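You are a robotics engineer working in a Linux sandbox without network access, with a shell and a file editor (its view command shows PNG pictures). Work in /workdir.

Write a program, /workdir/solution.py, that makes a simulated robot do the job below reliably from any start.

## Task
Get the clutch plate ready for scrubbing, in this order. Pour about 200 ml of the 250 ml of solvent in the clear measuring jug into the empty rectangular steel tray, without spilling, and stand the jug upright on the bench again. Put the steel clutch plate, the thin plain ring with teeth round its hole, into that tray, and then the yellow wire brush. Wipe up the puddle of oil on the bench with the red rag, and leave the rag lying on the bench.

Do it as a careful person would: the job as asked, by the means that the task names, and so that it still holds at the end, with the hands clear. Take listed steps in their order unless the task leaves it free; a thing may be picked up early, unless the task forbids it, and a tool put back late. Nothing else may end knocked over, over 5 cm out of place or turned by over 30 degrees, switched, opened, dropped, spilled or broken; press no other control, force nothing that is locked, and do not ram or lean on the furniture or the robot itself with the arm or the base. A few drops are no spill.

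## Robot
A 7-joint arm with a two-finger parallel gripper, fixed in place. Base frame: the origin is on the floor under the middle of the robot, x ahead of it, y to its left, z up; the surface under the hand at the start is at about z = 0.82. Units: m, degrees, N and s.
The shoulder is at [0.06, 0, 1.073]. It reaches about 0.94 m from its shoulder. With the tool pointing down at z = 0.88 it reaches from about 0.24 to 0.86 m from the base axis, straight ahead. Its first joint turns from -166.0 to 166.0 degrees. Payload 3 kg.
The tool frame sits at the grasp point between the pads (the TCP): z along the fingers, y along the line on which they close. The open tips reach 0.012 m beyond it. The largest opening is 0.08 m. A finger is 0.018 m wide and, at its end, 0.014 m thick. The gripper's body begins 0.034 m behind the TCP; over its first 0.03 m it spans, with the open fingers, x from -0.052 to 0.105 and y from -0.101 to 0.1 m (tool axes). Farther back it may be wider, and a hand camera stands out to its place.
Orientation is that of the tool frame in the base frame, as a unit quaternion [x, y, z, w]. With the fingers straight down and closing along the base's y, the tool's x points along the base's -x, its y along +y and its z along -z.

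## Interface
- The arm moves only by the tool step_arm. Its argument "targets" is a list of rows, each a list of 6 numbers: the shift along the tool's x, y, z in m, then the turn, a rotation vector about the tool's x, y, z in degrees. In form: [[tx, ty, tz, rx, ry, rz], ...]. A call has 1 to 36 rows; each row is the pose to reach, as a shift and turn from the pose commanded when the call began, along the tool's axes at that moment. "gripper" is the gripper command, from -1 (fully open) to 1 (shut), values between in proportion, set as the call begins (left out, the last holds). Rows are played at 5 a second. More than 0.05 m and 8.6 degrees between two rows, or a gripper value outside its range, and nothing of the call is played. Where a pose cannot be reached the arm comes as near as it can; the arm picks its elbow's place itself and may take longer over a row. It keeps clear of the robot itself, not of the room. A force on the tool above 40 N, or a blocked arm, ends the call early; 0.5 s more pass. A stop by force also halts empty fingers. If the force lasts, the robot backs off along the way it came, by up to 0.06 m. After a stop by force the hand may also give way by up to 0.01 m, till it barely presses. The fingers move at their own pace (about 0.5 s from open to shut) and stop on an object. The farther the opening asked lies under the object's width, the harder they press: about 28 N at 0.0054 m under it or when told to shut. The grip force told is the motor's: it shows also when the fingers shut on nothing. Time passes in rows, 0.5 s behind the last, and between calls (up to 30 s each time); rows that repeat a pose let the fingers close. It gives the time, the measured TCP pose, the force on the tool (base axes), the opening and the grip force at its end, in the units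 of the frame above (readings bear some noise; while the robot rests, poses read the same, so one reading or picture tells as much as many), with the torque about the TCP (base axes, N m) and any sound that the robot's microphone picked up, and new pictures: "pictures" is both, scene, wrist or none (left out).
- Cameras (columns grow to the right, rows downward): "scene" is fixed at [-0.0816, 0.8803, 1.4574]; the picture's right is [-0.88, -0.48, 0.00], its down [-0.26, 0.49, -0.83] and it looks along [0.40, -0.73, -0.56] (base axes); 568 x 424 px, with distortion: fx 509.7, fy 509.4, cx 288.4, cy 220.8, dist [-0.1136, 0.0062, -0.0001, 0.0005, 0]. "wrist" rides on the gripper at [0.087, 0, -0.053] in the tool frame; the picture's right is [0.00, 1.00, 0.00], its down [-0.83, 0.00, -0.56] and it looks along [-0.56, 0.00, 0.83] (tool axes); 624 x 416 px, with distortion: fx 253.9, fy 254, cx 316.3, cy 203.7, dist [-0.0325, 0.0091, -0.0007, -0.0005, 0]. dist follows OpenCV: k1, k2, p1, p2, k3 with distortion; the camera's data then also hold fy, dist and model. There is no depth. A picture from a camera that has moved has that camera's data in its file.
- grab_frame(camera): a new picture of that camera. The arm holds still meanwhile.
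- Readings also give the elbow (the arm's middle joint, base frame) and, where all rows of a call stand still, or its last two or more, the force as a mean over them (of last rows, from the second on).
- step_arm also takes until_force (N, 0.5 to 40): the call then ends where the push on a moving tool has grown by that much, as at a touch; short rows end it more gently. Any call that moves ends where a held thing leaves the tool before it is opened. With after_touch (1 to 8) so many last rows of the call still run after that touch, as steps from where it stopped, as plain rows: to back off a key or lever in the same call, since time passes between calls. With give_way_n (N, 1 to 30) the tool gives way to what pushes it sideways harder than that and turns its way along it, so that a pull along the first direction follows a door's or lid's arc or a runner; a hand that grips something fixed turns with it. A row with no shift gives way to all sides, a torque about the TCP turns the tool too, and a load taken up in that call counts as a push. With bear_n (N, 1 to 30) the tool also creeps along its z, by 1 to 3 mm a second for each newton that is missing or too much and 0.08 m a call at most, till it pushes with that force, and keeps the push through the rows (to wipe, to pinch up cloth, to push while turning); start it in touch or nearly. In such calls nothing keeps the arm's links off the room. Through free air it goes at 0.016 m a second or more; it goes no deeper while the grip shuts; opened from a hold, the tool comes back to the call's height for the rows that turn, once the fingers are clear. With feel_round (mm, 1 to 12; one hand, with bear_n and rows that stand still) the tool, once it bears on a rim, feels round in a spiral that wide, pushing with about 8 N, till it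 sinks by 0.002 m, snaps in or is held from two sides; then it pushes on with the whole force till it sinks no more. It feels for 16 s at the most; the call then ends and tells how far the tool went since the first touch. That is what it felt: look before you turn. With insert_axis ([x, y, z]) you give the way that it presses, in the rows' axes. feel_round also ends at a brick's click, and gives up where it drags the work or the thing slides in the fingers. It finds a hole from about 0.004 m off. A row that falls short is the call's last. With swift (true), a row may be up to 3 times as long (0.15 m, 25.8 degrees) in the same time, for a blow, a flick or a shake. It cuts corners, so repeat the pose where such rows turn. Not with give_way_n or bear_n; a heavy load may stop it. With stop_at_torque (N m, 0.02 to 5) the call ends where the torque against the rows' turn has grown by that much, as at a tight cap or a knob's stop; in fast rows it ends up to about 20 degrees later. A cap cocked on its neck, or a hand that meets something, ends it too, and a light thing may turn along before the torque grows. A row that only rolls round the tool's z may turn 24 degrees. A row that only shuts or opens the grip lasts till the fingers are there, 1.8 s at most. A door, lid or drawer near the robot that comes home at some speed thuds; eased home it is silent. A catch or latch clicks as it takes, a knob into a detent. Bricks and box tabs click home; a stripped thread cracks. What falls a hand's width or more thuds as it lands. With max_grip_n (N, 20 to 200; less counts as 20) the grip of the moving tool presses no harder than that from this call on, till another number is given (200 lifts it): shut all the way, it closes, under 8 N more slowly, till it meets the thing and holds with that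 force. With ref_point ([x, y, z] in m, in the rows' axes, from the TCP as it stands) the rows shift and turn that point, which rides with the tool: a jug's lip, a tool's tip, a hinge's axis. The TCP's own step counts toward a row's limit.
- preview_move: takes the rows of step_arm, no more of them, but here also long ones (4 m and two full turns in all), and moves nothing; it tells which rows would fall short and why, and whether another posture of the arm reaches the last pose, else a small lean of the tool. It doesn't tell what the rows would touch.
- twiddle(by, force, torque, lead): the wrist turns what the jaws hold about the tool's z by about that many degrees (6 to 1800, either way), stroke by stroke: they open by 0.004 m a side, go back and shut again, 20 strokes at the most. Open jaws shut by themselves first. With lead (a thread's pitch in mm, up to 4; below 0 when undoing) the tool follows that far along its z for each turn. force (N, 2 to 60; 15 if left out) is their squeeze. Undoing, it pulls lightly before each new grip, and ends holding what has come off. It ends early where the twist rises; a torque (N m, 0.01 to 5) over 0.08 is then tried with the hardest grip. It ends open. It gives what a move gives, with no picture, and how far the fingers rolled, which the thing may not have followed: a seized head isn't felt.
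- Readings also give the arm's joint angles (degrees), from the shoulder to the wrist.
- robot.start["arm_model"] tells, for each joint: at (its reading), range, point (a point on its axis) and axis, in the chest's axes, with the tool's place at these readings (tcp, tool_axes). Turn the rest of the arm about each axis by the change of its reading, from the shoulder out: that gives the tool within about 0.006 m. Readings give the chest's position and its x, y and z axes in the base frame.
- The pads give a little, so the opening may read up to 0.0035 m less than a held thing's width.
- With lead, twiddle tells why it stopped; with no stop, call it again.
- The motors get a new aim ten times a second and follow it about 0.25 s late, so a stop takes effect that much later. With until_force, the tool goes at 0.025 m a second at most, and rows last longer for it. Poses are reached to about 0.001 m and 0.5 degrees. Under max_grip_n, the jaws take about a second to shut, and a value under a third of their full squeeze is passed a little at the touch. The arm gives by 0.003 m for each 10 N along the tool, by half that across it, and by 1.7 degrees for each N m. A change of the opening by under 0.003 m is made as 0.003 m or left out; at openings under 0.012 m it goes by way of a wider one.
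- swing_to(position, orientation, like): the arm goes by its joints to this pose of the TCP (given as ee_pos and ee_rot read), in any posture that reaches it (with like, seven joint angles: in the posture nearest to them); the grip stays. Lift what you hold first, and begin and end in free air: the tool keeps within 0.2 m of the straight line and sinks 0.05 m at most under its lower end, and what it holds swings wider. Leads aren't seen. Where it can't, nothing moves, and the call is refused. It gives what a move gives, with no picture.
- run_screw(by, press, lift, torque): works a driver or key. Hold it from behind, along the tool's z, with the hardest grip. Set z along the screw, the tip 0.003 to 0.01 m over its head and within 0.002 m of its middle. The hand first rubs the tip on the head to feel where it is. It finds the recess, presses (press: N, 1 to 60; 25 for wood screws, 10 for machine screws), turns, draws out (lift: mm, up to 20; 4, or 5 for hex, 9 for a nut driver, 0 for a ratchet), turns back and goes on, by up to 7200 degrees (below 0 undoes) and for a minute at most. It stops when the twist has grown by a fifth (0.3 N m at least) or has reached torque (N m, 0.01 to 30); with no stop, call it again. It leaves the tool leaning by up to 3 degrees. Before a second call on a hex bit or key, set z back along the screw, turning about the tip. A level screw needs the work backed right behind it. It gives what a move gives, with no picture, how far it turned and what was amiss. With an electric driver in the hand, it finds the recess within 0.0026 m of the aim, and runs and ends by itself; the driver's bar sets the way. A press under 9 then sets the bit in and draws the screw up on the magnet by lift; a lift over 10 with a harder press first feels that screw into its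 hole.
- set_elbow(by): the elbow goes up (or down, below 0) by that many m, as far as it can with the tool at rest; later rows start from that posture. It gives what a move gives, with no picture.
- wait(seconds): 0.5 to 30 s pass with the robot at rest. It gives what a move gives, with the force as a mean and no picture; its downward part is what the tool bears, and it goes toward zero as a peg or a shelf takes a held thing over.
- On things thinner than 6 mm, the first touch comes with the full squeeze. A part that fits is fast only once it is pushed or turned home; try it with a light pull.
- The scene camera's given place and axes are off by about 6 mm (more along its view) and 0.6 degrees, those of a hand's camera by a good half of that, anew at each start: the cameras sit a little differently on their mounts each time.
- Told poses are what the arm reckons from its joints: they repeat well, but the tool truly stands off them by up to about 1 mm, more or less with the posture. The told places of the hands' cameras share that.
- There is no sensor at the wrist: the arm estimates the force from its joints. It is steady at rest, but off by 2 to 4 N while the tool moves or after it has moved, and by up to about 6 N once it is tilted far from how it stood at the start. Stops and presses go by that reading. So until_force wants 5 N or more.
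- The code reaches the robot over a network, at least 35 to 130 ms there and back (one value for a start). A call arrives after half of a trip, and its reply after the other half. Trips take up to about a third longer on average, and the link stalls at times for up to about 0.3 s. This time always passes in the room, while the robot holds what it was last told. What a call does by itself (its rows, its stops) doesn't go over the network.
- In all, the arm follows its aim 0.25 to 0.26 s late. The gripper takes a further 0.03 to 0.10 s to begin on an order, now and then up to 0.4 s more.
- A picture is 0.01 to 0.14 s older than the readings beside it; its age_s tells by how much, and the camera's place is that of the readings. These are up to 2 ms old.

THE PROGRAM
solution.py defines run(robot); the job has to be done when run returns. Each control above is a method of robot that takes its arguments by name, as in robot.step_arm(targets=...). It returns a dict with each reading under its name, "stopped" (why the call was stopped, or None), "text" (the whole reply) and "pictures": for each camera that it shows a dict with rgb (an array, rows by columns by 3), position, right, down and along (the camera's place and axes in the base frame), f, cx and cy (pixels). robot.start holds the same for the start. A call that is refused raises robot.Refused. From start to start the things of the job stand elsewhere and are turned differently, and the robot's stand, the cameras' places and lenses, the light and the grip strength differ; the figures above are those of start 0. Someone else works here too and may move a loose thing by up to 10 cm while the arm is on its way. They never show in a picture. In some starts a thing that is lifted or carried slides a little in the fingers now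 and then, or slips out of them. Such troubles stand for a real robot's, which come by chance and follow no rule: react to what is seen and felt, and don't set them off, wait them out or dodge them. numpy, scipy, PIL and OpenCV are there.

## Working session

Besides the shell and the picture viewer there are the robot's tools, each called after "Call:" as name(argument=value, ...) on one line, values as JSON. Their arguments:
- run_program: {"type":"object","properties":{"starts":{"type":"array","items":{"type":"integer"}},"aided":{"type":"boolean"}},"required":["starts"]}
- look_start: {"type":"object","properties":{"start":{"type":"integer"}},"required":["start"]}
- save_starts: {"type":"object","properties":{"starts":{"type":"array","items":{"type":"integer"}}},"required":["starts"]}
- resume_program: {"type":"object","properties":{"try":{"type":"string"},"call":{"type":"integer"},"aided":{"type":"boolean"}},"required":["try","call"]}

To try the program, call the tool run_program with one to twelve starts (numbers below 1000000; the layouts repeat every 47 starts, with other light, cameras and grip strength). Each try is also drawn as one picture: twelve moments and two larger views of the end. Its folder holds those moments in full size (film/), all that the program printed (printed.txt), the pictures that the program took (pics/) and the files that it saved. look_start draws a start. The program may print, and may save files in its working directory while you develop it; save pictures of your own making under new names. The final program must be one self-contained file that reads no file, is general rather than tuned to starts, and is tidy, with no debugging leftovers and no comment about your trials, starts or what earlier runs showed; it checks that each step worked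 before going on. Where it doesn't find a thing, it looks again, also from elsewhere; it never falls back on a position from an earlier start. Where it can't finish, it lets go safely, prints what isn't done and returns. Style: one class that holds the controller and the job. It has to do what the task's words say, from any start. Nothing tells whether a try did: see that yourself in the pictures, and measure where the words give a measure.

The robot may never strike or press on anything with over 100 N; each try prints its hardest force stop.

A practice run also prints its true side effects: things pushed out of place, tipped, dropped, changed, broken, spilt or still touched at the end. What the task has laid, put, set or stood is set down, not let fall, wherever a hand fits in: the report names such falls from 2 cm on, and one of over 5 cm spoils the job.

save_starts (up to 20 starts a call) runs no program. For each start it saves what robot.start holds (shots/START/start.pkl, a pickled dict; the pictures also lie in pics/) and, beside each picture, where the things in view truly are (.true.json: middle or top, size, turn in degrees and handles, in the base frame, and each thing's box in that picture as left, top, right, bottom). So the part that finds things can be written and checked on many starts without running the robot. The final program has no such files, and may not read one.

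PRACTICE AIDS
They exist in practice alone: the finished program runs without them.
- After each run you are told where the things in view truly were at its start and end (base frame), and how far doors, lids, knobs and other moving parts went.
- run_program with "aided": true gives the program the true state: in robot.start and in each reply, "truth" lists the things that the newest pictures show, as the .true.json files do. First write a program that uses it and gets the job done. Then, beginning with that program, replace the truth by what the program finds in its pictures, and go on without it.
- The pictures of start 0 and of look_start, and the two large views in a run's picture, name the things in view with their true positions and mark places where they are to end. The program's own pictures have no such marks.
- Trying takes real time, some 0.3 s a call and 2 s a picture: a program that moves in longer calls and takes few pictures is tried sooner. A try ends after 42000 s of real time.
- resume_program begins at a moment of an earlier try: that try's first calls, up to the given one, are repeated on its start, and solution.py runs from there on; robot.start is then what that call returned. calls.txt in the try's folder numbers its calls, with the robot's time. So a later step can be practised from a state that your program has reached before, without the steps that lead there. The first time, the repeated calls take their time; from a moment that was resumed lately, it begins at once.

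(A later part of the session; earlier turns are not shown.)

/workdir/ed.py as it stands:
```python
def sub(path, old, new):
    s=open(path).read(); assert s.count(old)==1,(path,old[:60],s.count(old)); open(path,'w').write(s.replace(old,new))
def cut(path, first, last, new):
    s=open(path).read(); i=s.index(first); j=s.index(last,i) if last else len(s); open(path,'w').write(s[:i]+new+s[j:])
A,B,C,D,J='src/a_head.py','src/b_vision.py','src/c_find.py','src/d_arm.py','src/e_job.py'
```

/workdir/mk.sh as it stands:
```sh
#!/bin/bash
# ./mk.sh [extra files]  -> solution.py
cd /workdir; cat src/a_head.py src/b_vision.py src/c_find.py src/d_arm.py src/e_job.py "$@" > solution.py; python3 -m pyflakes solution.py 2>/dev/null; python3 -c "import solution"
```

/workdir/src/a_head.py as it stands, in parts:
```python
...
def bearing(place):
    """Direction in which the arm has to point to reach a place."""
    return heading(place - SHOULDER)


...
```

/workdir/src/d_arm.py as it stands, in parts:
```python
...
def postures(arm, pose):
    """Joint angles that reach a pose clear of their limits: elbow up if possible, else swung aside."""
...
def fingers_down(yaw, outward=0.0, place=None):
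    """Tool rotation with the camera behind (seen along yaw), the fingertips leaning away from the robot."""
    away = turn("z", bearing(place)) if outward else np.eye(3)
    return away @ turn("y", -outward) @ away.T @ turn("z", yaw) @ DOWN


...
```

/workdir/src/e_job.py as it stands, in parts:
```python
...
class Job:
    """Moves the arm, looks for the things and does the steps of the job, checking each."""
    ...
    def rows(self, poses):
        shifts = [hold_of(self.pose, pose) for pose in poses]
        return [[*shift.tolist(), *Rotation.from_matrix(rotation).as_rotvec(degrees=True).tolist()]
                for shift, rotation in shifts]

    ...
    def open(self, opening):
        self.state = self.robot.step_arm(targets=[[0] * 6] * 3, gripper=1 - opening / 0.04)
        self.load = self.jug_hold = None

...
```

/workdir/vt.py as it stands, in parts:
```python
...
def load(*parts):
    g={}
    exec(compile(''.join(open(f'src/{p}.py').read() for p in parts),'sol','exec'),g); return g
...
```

```bash
cd /workdir && python3 sm.py 017; tail -n +10 runs/017_start51/events.txt | cut -c1-200; grep -h "shut" runs/017*/events.txt | cut -c1-140;  grep -h "sag" runs/017*/events.txt | awk '{printf "%s/%s/%s ", $3,$5,$7}'
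```

```text
017_start17 t 72 looks 14 ml [241] top 0.5 0.6 true [0] shuts 1 short 2 | read 241 80.0
017_start19 t 74 looks 14 ml [245] top 36.0 36.2 true [37] shuts 1 short 1 | read 245 99.99999999999999
017_start22 t 83 looks 14 ml [244] top 24.1 39.8 true [40] shuts 1 short 0 | read 244 100.0
017_start25 t 83 looks 14 ml [250] top 1.6 39.4 true [40] shuts 1 short 0 | read 250 100.0
017_start26 t 69 looks 14 ml [244] top 24.1 24.4 true [25] shuts 1 short 1 | read 244 100.0
017_start30 t 84 looks 14 ml [243] top 27.8 39.8 true [40] shuts 1 short 0 | read 243 100.00000000000001
017_start37 t 81 looks 14 ml [248] top 35.6 45.4 true [44] shuts 1 short 0 | read 248 100.0
017_start39 t 101 looks 19 ml [247] top 5.3 40.6 true [40] shuts 1 short 0 | read 247 100.0
017_start41 t 75 looks 14 ml [243] top 18.8 19.1 true [19] shuts 1 short 3 | read 243 80.0
017_start51 t 96 looks 14 ml [249] top -8.1 2.3 true [2] shuts 1 short 5 96 move-fail [0.062, | read 249 -90.0
   56   short approach_jug/hover_over/fly/travel [0.014, 0.552, 0.939] -129 [42.4, 19.4, 1.2, 88.7, -0.5, 88.0, 0.2]
   58   short approach_jug/hover_over/fly/travel [0.014, 0.552, 0.939] -129 [42.4, 19.4, 1.1, 88.6, -0.5, 88.1, 0.2]
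   60   short approach_jug/hover_over/fly/travel [0.014, 0.552, 0.939] -129 [42.4, 19.4, 1.2, 88.5, -0.5, 88.2, 0.2]
   66 look 9 approach_jug
   68 look 10 approach_jug
   68 AMOUNT 249.222
   74 shut take_jug/take_jug [0.014, 0.551, 0.939] -129 w 0.022 31.9 j3 116.2
   74 look 11 take_jug/take_jug
   77 look 12 take_jug/take_jug/check_jug/check_jug
   77   sag -8.1 tilt 2.3 true [2]
   77   short plan_pour [0.575, 0.412, 1.055] 125 [-3.9, -18.4, 93.4, 125.1, 34.4, 52.8, 104.2]
   77   short travel [0.234, 0.514, 1.078] 115 [-3.9, -18.4, 93.4, 125.1, 34.4, 52.8, 104.2]
   77 look 13 check_jug/check_jug
   77   sag -8.1 tilt 2.3 true [2]
   96   move-fail  [0.062, 0.51, 1.052] [0.074, 0.496, 1.061] w 0.022 
   69 shut take_jug/take_jug [0.12, 0.507, 0.94] -132 w 0.022 36.8 j3 101.4
   71 shut take_jug/take_jug [0.102, 0.367, 0.939] -121 w 0.022 20.4 j3 52.7
   70 shut take_jug/take_jug [0.151, 0.575, 0.939] 204 w 0.022 23.7 j3 40.5
   68 shut take_jug/take_jug [0.084, 0.545, 0.94] 215 w 0.022 36.0 j3 83.5
   66 shut take_jug/take_jug [0.177, 0.377, 0.94] -123 w 0.022 23.2 j3 57.0
   67 shut take_jug/take_jug [0.19, 0.239, 0.939] -86 w 0.022 21.2 j3 53.3
   68 shut take_jug/take_jug [0.174, 0.492, 0.939] 220 w 0.022 24.2 j3 87.1
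   92 shut take_jug/take_jug [0.275, 0.413, 0.939] 67 w 0.022 38.8 j3 4.1
   71 shut take_jug/take_jug [0.404, 0.157, 0.939] -134 w 0.022 30.9 j3 -102.5
   74 shut take_jug/take_jug [0.014, 0.551, 0.939] -129 w 0.022 31.9 j3 116.2
0.5/0.6/[0] 0.3/0.5/[0] 27.4/27.6/[37] 36.0/36.2/[37] 24.3/24.5/[25] 24.1/39.8/[40] 2.0/2.1/[2] 1.6/39.4/[40] 23.9/24.2/[25] 24.1/24.4/[25] 28.2/28.3/[28] 27.8/39.8/[40] 30.3/30.3/[34] 35.6/45.4/[44] 4.5/4.7/[4] 5.3/40.6/[40] 18.8/19.1/[19] 18.8/19.1/[19] -8.1/2.3/[2] -8.1/2.3/[2] 
```

View /workdir/runs/017_start51/film.png

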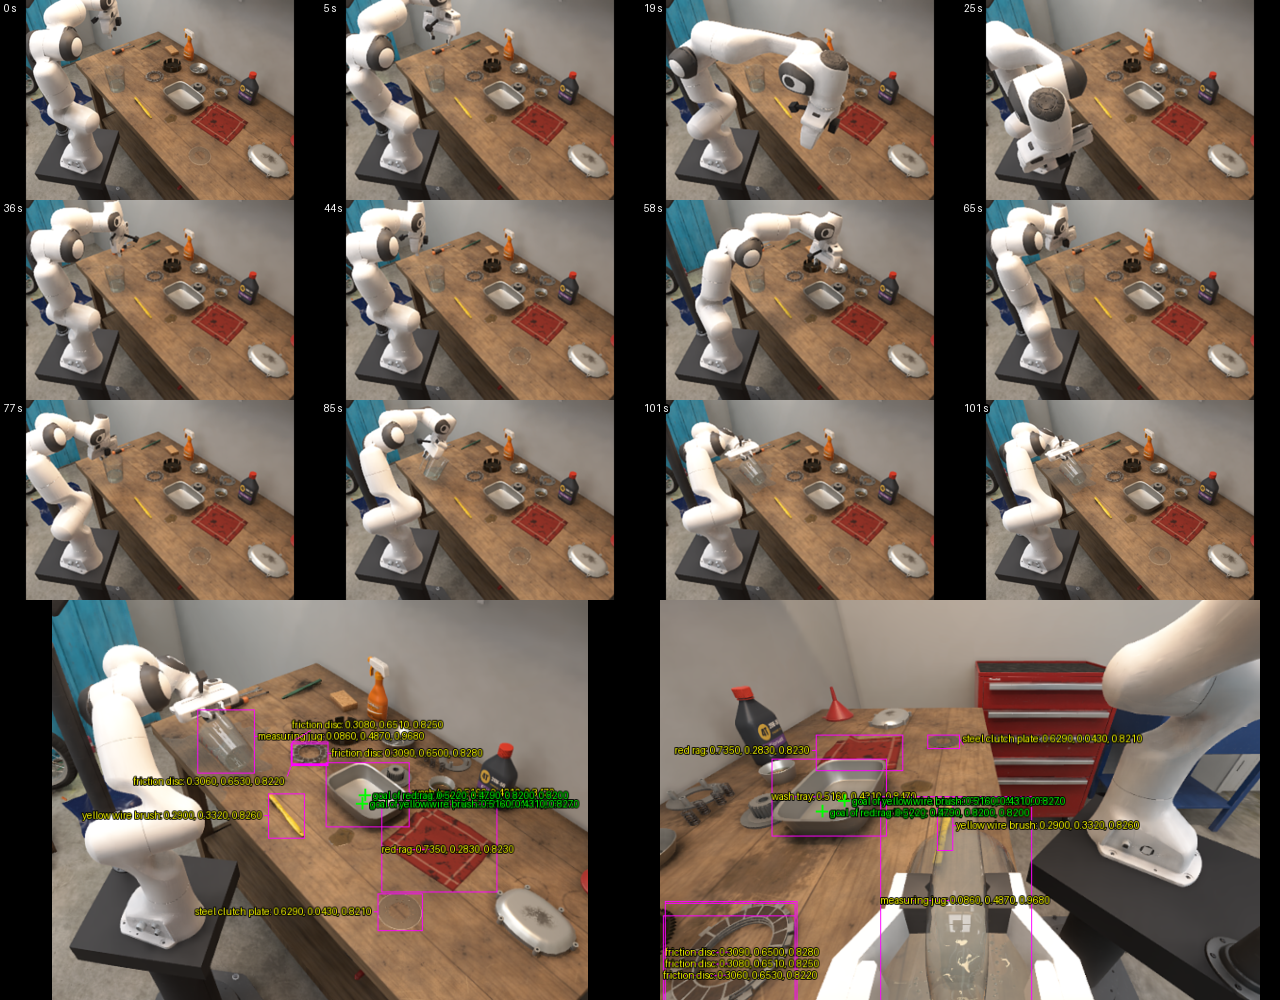

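```bash
cd /workdir
sed -n 38,62p runs/017_start51/calls.txt | tr '\n' ';'; echo; grep -h short runs/017_start{17,19,26,41}/events.txt | cut -c1-170; python3 - <<'E'
import pickle
for s in (17,22,25,37,30):
    L=pickle.load(open(f'/workdir/runs/017_start{s}/log.pkl','rb')); print(s,*[[round(x) for x in e['joints']] for e in L[9:]],sep='\n  ')
E
cat > tmp/x1.py <<'E'
def run(robot):
    j=Job(robot); p=np.array([.014,.552,.939]); R=fingers_down(bearing(p)-129)
    for q in postures(j.arm,(p,R)): print('low',q.round())
    for z in (1.04,1.08,1.15):
        a=np.r_[p[:2],z],R
        for q in postures(j.arm,a): print(z,q.round())
    for q in postures(j.arm,(p,R)):
      for z in (1.08,1.04):
        try:
            j.state=robot.swing_to(position=[.014,.552,z],like=q.tolist(),orientation=Rotation.from_matrix(R).as_quat().tolist()); print('swung',z,j.state['joint angles'],j.state['elbow'])
            print(robot.preview_move(targets=j.rows([(p,R)]))['text'][:300])
        except robot.Refused as e: print('refused',z,e)
E
./mk.sh tmp/x1.py
```

```text
38 44.1 s preview_move;39 45.3 s step_arm;40 45.4 s grab_frame;41 47.8 s preview_move;42 49.0 s step_arm;43 51.9 s swing_to;44 52.0 s preview_move;45 53.5 s step_arm;46 53.5 s grab_frame;47 54.9 s step_arm;48 55.0 s preview_move;49 56.4 s step_arm;50 56.6 s preview_move;51 56.7 s preview_move;52 57.9 s step_arm;53 58.1 s preview_move;54 58.3 s preview_move;55 59.5 s step_arm;56 59.7 s preview_move;57 59.8 s preview_move;58 61.0 s step_arm;59 64.6 s swing_to;60 64.7 s preview_move;61 66.2 s step_arm;62 66.3 s grab_frame;
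   72   short plan_pour [0.674, 0.295, 1.055] 124 [-4.6, -28.7, 82.5, 128.0, 33.3, 60.6, 107.5]
   72   short travel [0.335, 0.468, 1.078] 115 [-4.6, -28.7, 82.5, 128.0, 33.3, 60.6, 107.5]
   74   short travel [0.377, 0.443, 1.078] 117 [38.5, -38.2, 44.1, 153.4, 30.1, 59.6, 97.4]
   69   short travel [0.445, 0.385, 1.078] 115 [23.7, -33.8, 47.6, 149.5, 29.2, 58.3, 99.7]
   75   short plan_pour [0.552, -0.319, 1.055] 106 [128.7, 71.3, -115.0, 148.0, 59.6, 86.8, 86.6]
   75   short plan_pour [0.573, -0.321, 1.055] 125 [128.7, 71.3, -115.0, 148.0, 59.6, 86.8, 86.6]
   75   short travel [0.603, -0.024, 1.078] 115 [128.7, 71.3, -115.0, 148.0, 59.6, 86.8, 86.6]
17
  [8, -15, 73, 128, 17, 58, 118]
  [-9, -20, 90, 131, 26, 52, 112]
  [-19, -24, 101, 133, 32, 47, 109]
  [-5, -29, 82, 128, 33, 61, 108]
  [-5, -29, 82, 128, 33, 61, 108]
22
  [39, 10, 44, 114, -8, 59, -198]
  [40, 15, 42, 117, -12, 52, -194]
  [42, 20, 40, 119, -17, 47, -192]
  [38, 12, 44, 115, -10, 56, -197]
  [31, -4, 34, 124, -15, 55, -104]
25
  [7, 48, 95, 118, -50, 75, -181]
  [9, 49, 89, 121, -54, 70, -179]
  [12, 50, 84, 123, -58, 65, -178]
  [8, 48, 93, 119, -50, 73, -181]
  [-29, 16, 109, 127, -60, 65, -72]
37
  [-13, 45, 101, 126, -46, 72, -188]
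  [-10, 44, 94, 129, -50, 65, -186]
  [-6, 45, 87, 131, -54, 60, -184]
  [-12, 44, 99, 128, -47, 70, -187]
  [-38, 16, 100, 120, -29, 64, -95]
30
  [19, -66, 40, 164, 37, 78, 52]
  [20, -62, 47, 170, 44, 69, 52]
  [20, -55, 53, 173, 50, 60, 51]
  [19, -65, 42, 167, 39, 75, 53]
  [17, -4, 14, 123, -12, 56, -105]
```

Call:
run_program(starts=[51], aided=true)

```text
start 51: the program ran to its end; ended at 1 s after 6 calls; force stops 0; side effects: none; picture: runs/018_start51/film.png
truly, at the start (base frame, m): measuring jug middle [0.078, 0.507, 0.892], turned 145.0 degrees; wash tray middle [0.516, 0.431, 0.847], turned 135.0 degrees; workbench top top [0.522, 0.479, 0.82], turned -45.0 degrees; steel clutch plate middle [0.629, 0.043, 0.821], turned -178.0 degrees; yellow wire brush middle [0.29, 0.332, 0.826], turned 132.0 degrees; red rag middle [0.735, 0.283, 0.823], its own corners [[0.762, 0.12, 0.821], [0.892, 0.298, 0.821], [0.707, 0.444, 0.821], [0.571, 0.264, 0.821]], 99% lying open
truly, at the end (base frame, m): measuring jug middle [0.078, 0.507, 0.892], turned 145.0 degrees; wash tray middle [0.516, 0.431, 0.847], turned 135.0 degrees; workbench top top [0.522, 0.479, 0.82], turned -45.0 degrees; steel clutch plate middle [0.629, 0.043, 0.821], turned -178.0 degrees; yellow wire brush middle [0.29, 0.332, 0.826], turned 132.0 degrees; red rag middle [0.735, 0.283, 0.823], its own corners [[0.762, 0.12, 0.821], [0.892, 0.298, 0.821], [0.707, 0.444, 0.821], [0.571, 0.264, 0.821]], 99% lying open
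low [153.  22. -60. 124.  26.  47. 111.]
low [153.  22. -60. 124.  26.  47. 111.]
low [153.  22. -60. 124.  26.  47. 111.]
1.08 [-13. -72.  73. 111.  67.  99.  86.]
1.15 [-17. -73.  65. 103.  67. 109.  86.]
refused 1.08 it found no way there; nothing moved
refused 1.04 it found no way there; nothing moved
refused 1.08 it found no way there; nothing moved
refused 1.04 it found no way there; nothing moved
refused 1.08 it found no way there; nothing moved
refused 1.04 it found no way there; nothing moved
```

```bash
cd /workdir && ls && cat mk.sh && wc -l src/*.py && cat src/a_head.py src/d_arm.py
```

```text
avg.py
base.py
cal.py
camlib.py
col.py
dv.py
e1.py
e2.py
e3.py
e4.py
e5.py
e6.py
e7.py
e8.py
ed.py
lg.py
mk.sh
montage.py
mounts.pkl
pics
runs
shots
sm.py
solution.py
src
src_v1
start0
t1.py
t10.py
t11.py
t12.py
t13.py
t13b.py
t14.py
t15.py
t16.py
t17.py
t18.py
t19.py
t2.py
t20.py
t21.py
t22.py
t23.py
t3.py
t4.py
t5.py
t6.py
t7.py
t8.py
t9.py
th.pkl
tmp
truthlib.py
unw.py
vt.py
vw.py
#!/bin/bash
# ./mk.sh [extra files]  -> solution.py
cd /workdir; cat src/a_head.py src/b_vision.py src/c_find.py src/d_arm.py src/e_job.py "$@" > solution.py; python3 -m pyflakes solution.py 2>/dev/null; python3 -c "import solution"
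  135 src/a_head.py
  171 src/b_vision.py
  196 src/c_find.py
  124 src/d_arm.py
  569 src/e_job.py
   47 src/z_dev.py
    8 src/z_dump.py
   13 src/z_fill.py
 1263 total
"""Gets a clutch plate ready for scrubbing: pours the solvent, fills the tray, wipes up the oil.

Everything is found with the wrist camera.  Lengths are in m, angles in degrees, places in the
base frame, and a pose is a pair (position, rotation matrix).
"""
from contextlib import suppress
from functools import partial
from itertools import combinations, islice, product
from types import SimpleNamespace

import cv2
import numpy as np
from scipy.optimize import least_squares
from scipy.spatial.transform import Rotation

BENCH = 0.82                                # height of the bench top
UP = np.array([0.0, 0.0, 1.0])
DOWN = np.diag([-1.0, 1.0, -1.0])           # fingers down, closing along y
SHOULDER = np.array([0.06, 0.0, 0.0])       # foot of the first joint's axis
CAMERA = np.array([0.087, 0.0, -0.053])     # wrist camera in the tool frame
CAMERA_DIP = 56.0                           # its line of sight under the horizon, fingers down

# The jug's frame lies under its middle, with x toward the spout.
JUG_HEIGHT, JUG_RIM, JUG_FOOT, JUG_LIP = 0.145, 0.0585, 0.048, 0.071
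JUG_GRIP = np.array([-0.093, 0.0, 0.119])   # on the upright bar of the handle
FILL, PORTION, TOLERANCE = 250.0, 200.0, 22.0       # ml
CARRY_TILT = 38.0                           # well short of where the full jug begins to pour
TRAY_HALF, TRAY_CORNER, TRAY_HEIGHT, TRAY_FLOOR = np.array([0.117, 0.0825]), 0.04, 0.055, 0.004
PLATE_RADIUS, PLATE_HOLE = 0.054, 0.026
BRUSH_LENGTH, BRUSH_BACK = 0.19, 0.015
HANDLE_WIDTHS, RAG_WIDTHS = (0.016, 0.028), (0.0007, 0.03)


# ---------------------------------------------------------------- geometry

def unit(vector):
    return np.asarray(vector, float) / np.linalg.norm(vector)


def turn(axis, angle):
    """Rotation matrix (or a stack of them) about the named axis."""
    angles = np.asarray(angle, float)[..., None]
    return Rotation.from_rotvec(angles * np.eye(3)["xyz".index(axis)], degrees=True).as_matrix()


def heading(vector):
    return np.degrees(np.arctan2(vector[1], vector[0]))


def bearing(place):
    """Direction in which the arm has to point to reach a place."""
    return heading(place - SHOULDER)


def radius_of(place):
    """How far out the arm has to stretch to reach a place (or each of many)."""
    return np.linalg.norm((place - SHOULDER)[..., :2], axis=-1)


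def on_bench(place, height=0.0):
    return np.array([place[0], place[1], BENCH + height])


def raised(pose, by):
    return pose[0] + by * UP, pose[1]


def placed(points, pose):
    return points @ pose[1].T + pose[0]


def hold_of(tool, thing):
    """A thing's frame in the tool's."""
    return tool[1].T @ (thing[0] - tool[0]), tool[1].T @ thing[1]


def tool_for(thing, hold):
    """The tool pose that puts a held thing at a pose."""
    rotation = thing[1] @ hold[1].T
    return thing[0] - rotation @ hold[0], rotation


def lattice(*axes):
    """All combinations of the given values, one to a row."""
    return np.stack(np.meshgrid(*axes, indexing="ij"), -1).reshape(-1, len(axes))


def arc(radius, height=0.0, first=-180.0, last=180.0, count=72):
    angles = np.radians(np.linspace(first, last, count))
    return np.stack([radius * np.cos(angles), radius * np.sin(angles), height + 0 * angles], -1)


def outline(*curves):
    """Points along polylines, each with a second point a hair farther along."""
    points = np.vstack(curves)
    ahead = np.vstack([np.gradient(curve, axis=0) for curve in curves])
    return np.stack([points, points + 1e-4 * ahead / np.linalg.norm(ahead, axis=1)[:, None]])


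def tray_edge(inset=0.0):
    half, corner = TRAY_HALF - TRAY_CORNER, TRAY_CORNER - inset
    quarters = [arc(corner, TRAY_HEIGHT, 90 * k, 90 * k + 90, 9) + [half[0] * sx, half[1] * sy, 0]
                for k, (sx, sy) in enumerate([(1, 1), (-1, 1), (-1, -1), (1, -1)])]
    sides = [np.linspace(quarters[k][-1], quarters[(k + 1) % 4][0], 16)[1:-1] for k in range(4)]
    return np.vstack([part for pair in zip(quarters, sides) for part in pair])


def jug_rim(first=-180.0, last=180.0, count=90):
    spout = np.exp(-(np.linspace(first, last, count) / 21.0) ** 2)
    return arc(JUG_RIM + (JUG_LIP - JUG_RIM) * spout, JUG_HEIGHT, first, last, count)


def jug_bore(height):
    return 0.0465 + 0.081 * height


def jug_level(amount):
    """The height at which so many ml stand in the upright jug."""
    return 0.0045 + amount / 7550


def jug_tilt(amount):
    """The tilt at which the jug keeps so many ml and no more."""
    return 82.2 - amount / 11


HANDLE_TOP = [np.linspace([-0.064, y, 0.133], [-0.092, y, 0.133], 12) for y in (-0.011, 0.011)]
HANDLE_BAR = [np.linspace([-0.096, y, 0.12], [-0.096, y, 0.04], 16) for y in (-0.011, 0.011)]
HANDLE_TIP = arc(0.011, 0, 90, 270, 24)[:, ::-1] + [-0.096, 0, 0.039]
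JUG_IN_HAND = outline(HANDLE_TIP, arc(JUG_FOOT, 0.001, 105, 255, 48), *[side[6::2] for side in HANDLE_BAR])

JUG_POINTS = np.vstack([jug_rim(count=25), arc(JUG_FOOT, count=25), arc(0.054, 0.07, count=25), HANDLE_BAR[0]])
PLATE_POINTS = np.vstack([arc(PLATE_RADIUS, count=25), arc(PLATE_HOLE, count=13)])
BRUSH_POINTS = lattice(np.linspace(-0.095, 0.095, 15), [-0.008, 0.008], [0.0])


# ---------------------------------------------------------------- the arm and the room it needs

def arm_model(start):
    model, chest, place = start["arm_model"], np.array(start["chest axes"]), np.array(start["chest position"])
    low, high = np.array(model["range"]).T
    axes = np.array(model["axis"]) @ chest
    return SimpleNamespace(at=np.array(model["at"]), low=low, high=high,
                           points=np.array(model["point"]) @ chest + place,
                           axes=axes / np.linalg.norm(axes, axis=1)[:, None],
                           tcp=np.array(model["tcp"]) @ chest + place,
                           tool=Rotation.from_matrix((np.array(model["tool_axes"]) @ chest).T).as_matrix())


def forward(arm, joints):
    """The tool's pose at these joint angles, and how it moves with each of them."""
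    rotation, shift, points, axes = np.eye(3), np.zeros(3), [], []
    turns = Rotation.from_rotvec(arm.axes * (joints - arm.at)[:, None], degrees=True).as_matrix()
    for point, axis, own in zip(arm.points, arm.axes, turns):
        points.append(rotation @ point + shift)
        axes.append(rotation @ axis)
        rotation = rotation @ own
        shift = points[-1] - rotation @ point
    tcp = rotation @ arm.tcp + shift
    return tcp, rotation @ arm.tool, np.c_[np.cross(axes, tcp - np.array(points)), 0.3 * np.array(axes)].T


def twist_of(pose, middle=45.0):
    """How far the hand is turned from pointing away from the robot, within half a turn of middle."""
    return (heading(pose[1][:, 1]) - 90 - bearing(pose[0]) - middle + 180) % 360 - 180 + middle


def postures(arm, pose):
    """Joint angles that reach a pose clear of their limits: elbow up if possible, else swung aside."""
    low, high = arm.low + [4, 4, 4, 30, 4, 4, 8], arm.high - [4, 4, 4, 1.5, 4, 4, 8]
    cramped = abs(twist_of(pose) - 45) > 140 or radius_of(pose[0]) < 0.35
    for swivel in (0, 60, -60) if cramped else (0,):
        joints = np.clip([bearing(pose[0]) - swivel, 10, swivel, 115, 0, 70, -twist_of(pose)], low, high)
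        for _ in range(40):
            tcp, tool, jacobian = forward(arm, joints)
            error = np.r_[pose[0] - tcp, 0.3 * Rotation.from_matrix(pose[1] @ tool.T).as_rotvec()]
            share, free = (2 * joints - low - high) / (high - low), np.ones(7)
            comfort = -0.2 * share ** 5 * [1, 1, 1, 0.2, 1, 1, 1] - 0.2 * share * [0, 0, 1, 0, 0, 0, 0]
            for _ in range(2):
                inverse = (jacobian * free).T @ np.linalg.inv(jacobian * free @ jacobian.T + 1e-4 * np.eye(6))
                change = inverse @ error + (np.eye(7) - inverse @ jacobian) @ (comfort * free)
                free = free * ((abs(share) < 0.9999) | (share * change < 0))
            joints = np.clip(joints + np.degrees(change) / max(1, abs(change).max() / 0.3), low, high)
            if abs(change).max() < 0.004:
                break
        if np.linalg.norm(error) < 0.0015:
            yield joints


def fingers_down(yaw, outward=0.0, place=None):
    """Tool rotation with the camera behind (seen along yaw), the fingertips leaning away from the robot."""
    away = turn("z", bearing(place)) if outward else np.eye(3)
    return away @ turn("y", -outward) @ away.T @ turn("z", yaw) @ DOWN


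def camera_pose(place, distance, yaw, dip):
    """Tool pose from which the camera looks at a place, along yaw and down by dip."""
    rotation = turn("z", yaw) @ turn("y", dip - CAMERA_DIP) @ DOWN
    return place - distance * (turn("z", yaw) @ turn("y", dip))[:, 0] - rotation @ CAMERA, rotation


def hand_points(opening):
    body = lattice(np.linspace(-0.052, 0.105, 10), np.linspace(-0.101, 0.101, 12), [-0.034, -0.12])
    fingers = [[x, side * (opening / 2 + out), z] for x, side in product((-0.009, 0.009), (-1, 1))
               for out, z in ((0.014, 0.0), (0.024, -0.012), (0.036, -0.024))]
    return np.vstack([body, fingers])


def tip_depth(rotation, opening):
    """How far under the TCP the lowest corner of the fingertips is."""
    return abs(rotation[2]) @ [0.009, opening / 2 + 0.014, 0.012]


def beside_tray(points, tray):
    """Distance of points from the tray's outer edge as seen from above, below 0 inside."""
    over = abs((points - tray.place) @ turn("z", tray.yaw)[:, :2]) - (TRAY_HALF - TRAY_CORNER)
    return np.linalg.norm(np.maximum(over, 0), axis=-1) + np.minimum(over.max(-1), 0) - TRAY_CORNER


def pouring_pose(spot, yaw, tilt):
    """The jug with its lip over a spot, as low as the tray's rim lets it be."""
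    rotation = turn("z", yaw) @ turn("y", tilt)
    origin = spot - rotation @ [JUG_LIP, 0, JUG_HEIGHT]
    origin[2] = BENCH + TRAY_HEIGHT + 0.02 - (JUG_POINTS @ rotation[2]).min()
    return origin, rotation


def blend(start, goal, twists, fractions):
    """Poses between two others: round the shoulder, with the wrist turning between given twists."""
    ends = []
    for (place, rotation), twist in zip((start, goal), twists):
        lean = Rotation.from_matrix(turn("z", -bearing(place) - twist) @ rotation @ DOWN).as_rotvec()
        ends.append([bearing(place), radius_of(place), place[2], twist, *lean])
    return [(SHOULDER + turn("z", angle) @ [radius, 0, height],
             turn("z", angle + twist) @ Rotation.from_rotvec(lean).as_matrix() @ DOWN)
            for angle, radius, height, twist, *lean in np.c_[1 - fractions, fractions] @ np.array(ends)]


def apart(first, second):
    """Distance and angle between two poses."""
    return (np.linalg.norm(first[0] - second[0]),
            np.degrees(Rotation.from_matrix(first[1].T @ second[1]).magnitude()))


def strokes(leg, speed, spin):
    """A stretch as poses for the rows, eased at both ends, in pieces that each fit into one call."""
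    probes = blend(*leg, np.linspace(0, 1, 13))
    length, angle = 12 * np.max([apart(*pair) for pair in zip(probes, probes[1:])], 0)
    count = max(1, np.ceil(8 * max(length / speed, angle / spin)))
    pieces = int(np.ceil(count / 36))
    eased = (1 - np.cos(np.linspace(0, np.pi, 1 + int(np.ceil(count / pieces)))[1:])) / 2
    return [blend(*leg, (piece + eased) / pieces) for piece in range(pieces)]


def aloft(pose):
    """The nearest pose that is high over everything and well within reach."""
    radius = np.clip(radius_of(pose[0]), 0.3, 0.62)
    return SHOULDER + turn("z", bearing(pose[0])) @ [radius, 0, max(pose[0][2], 1.08)], pose[1]
```

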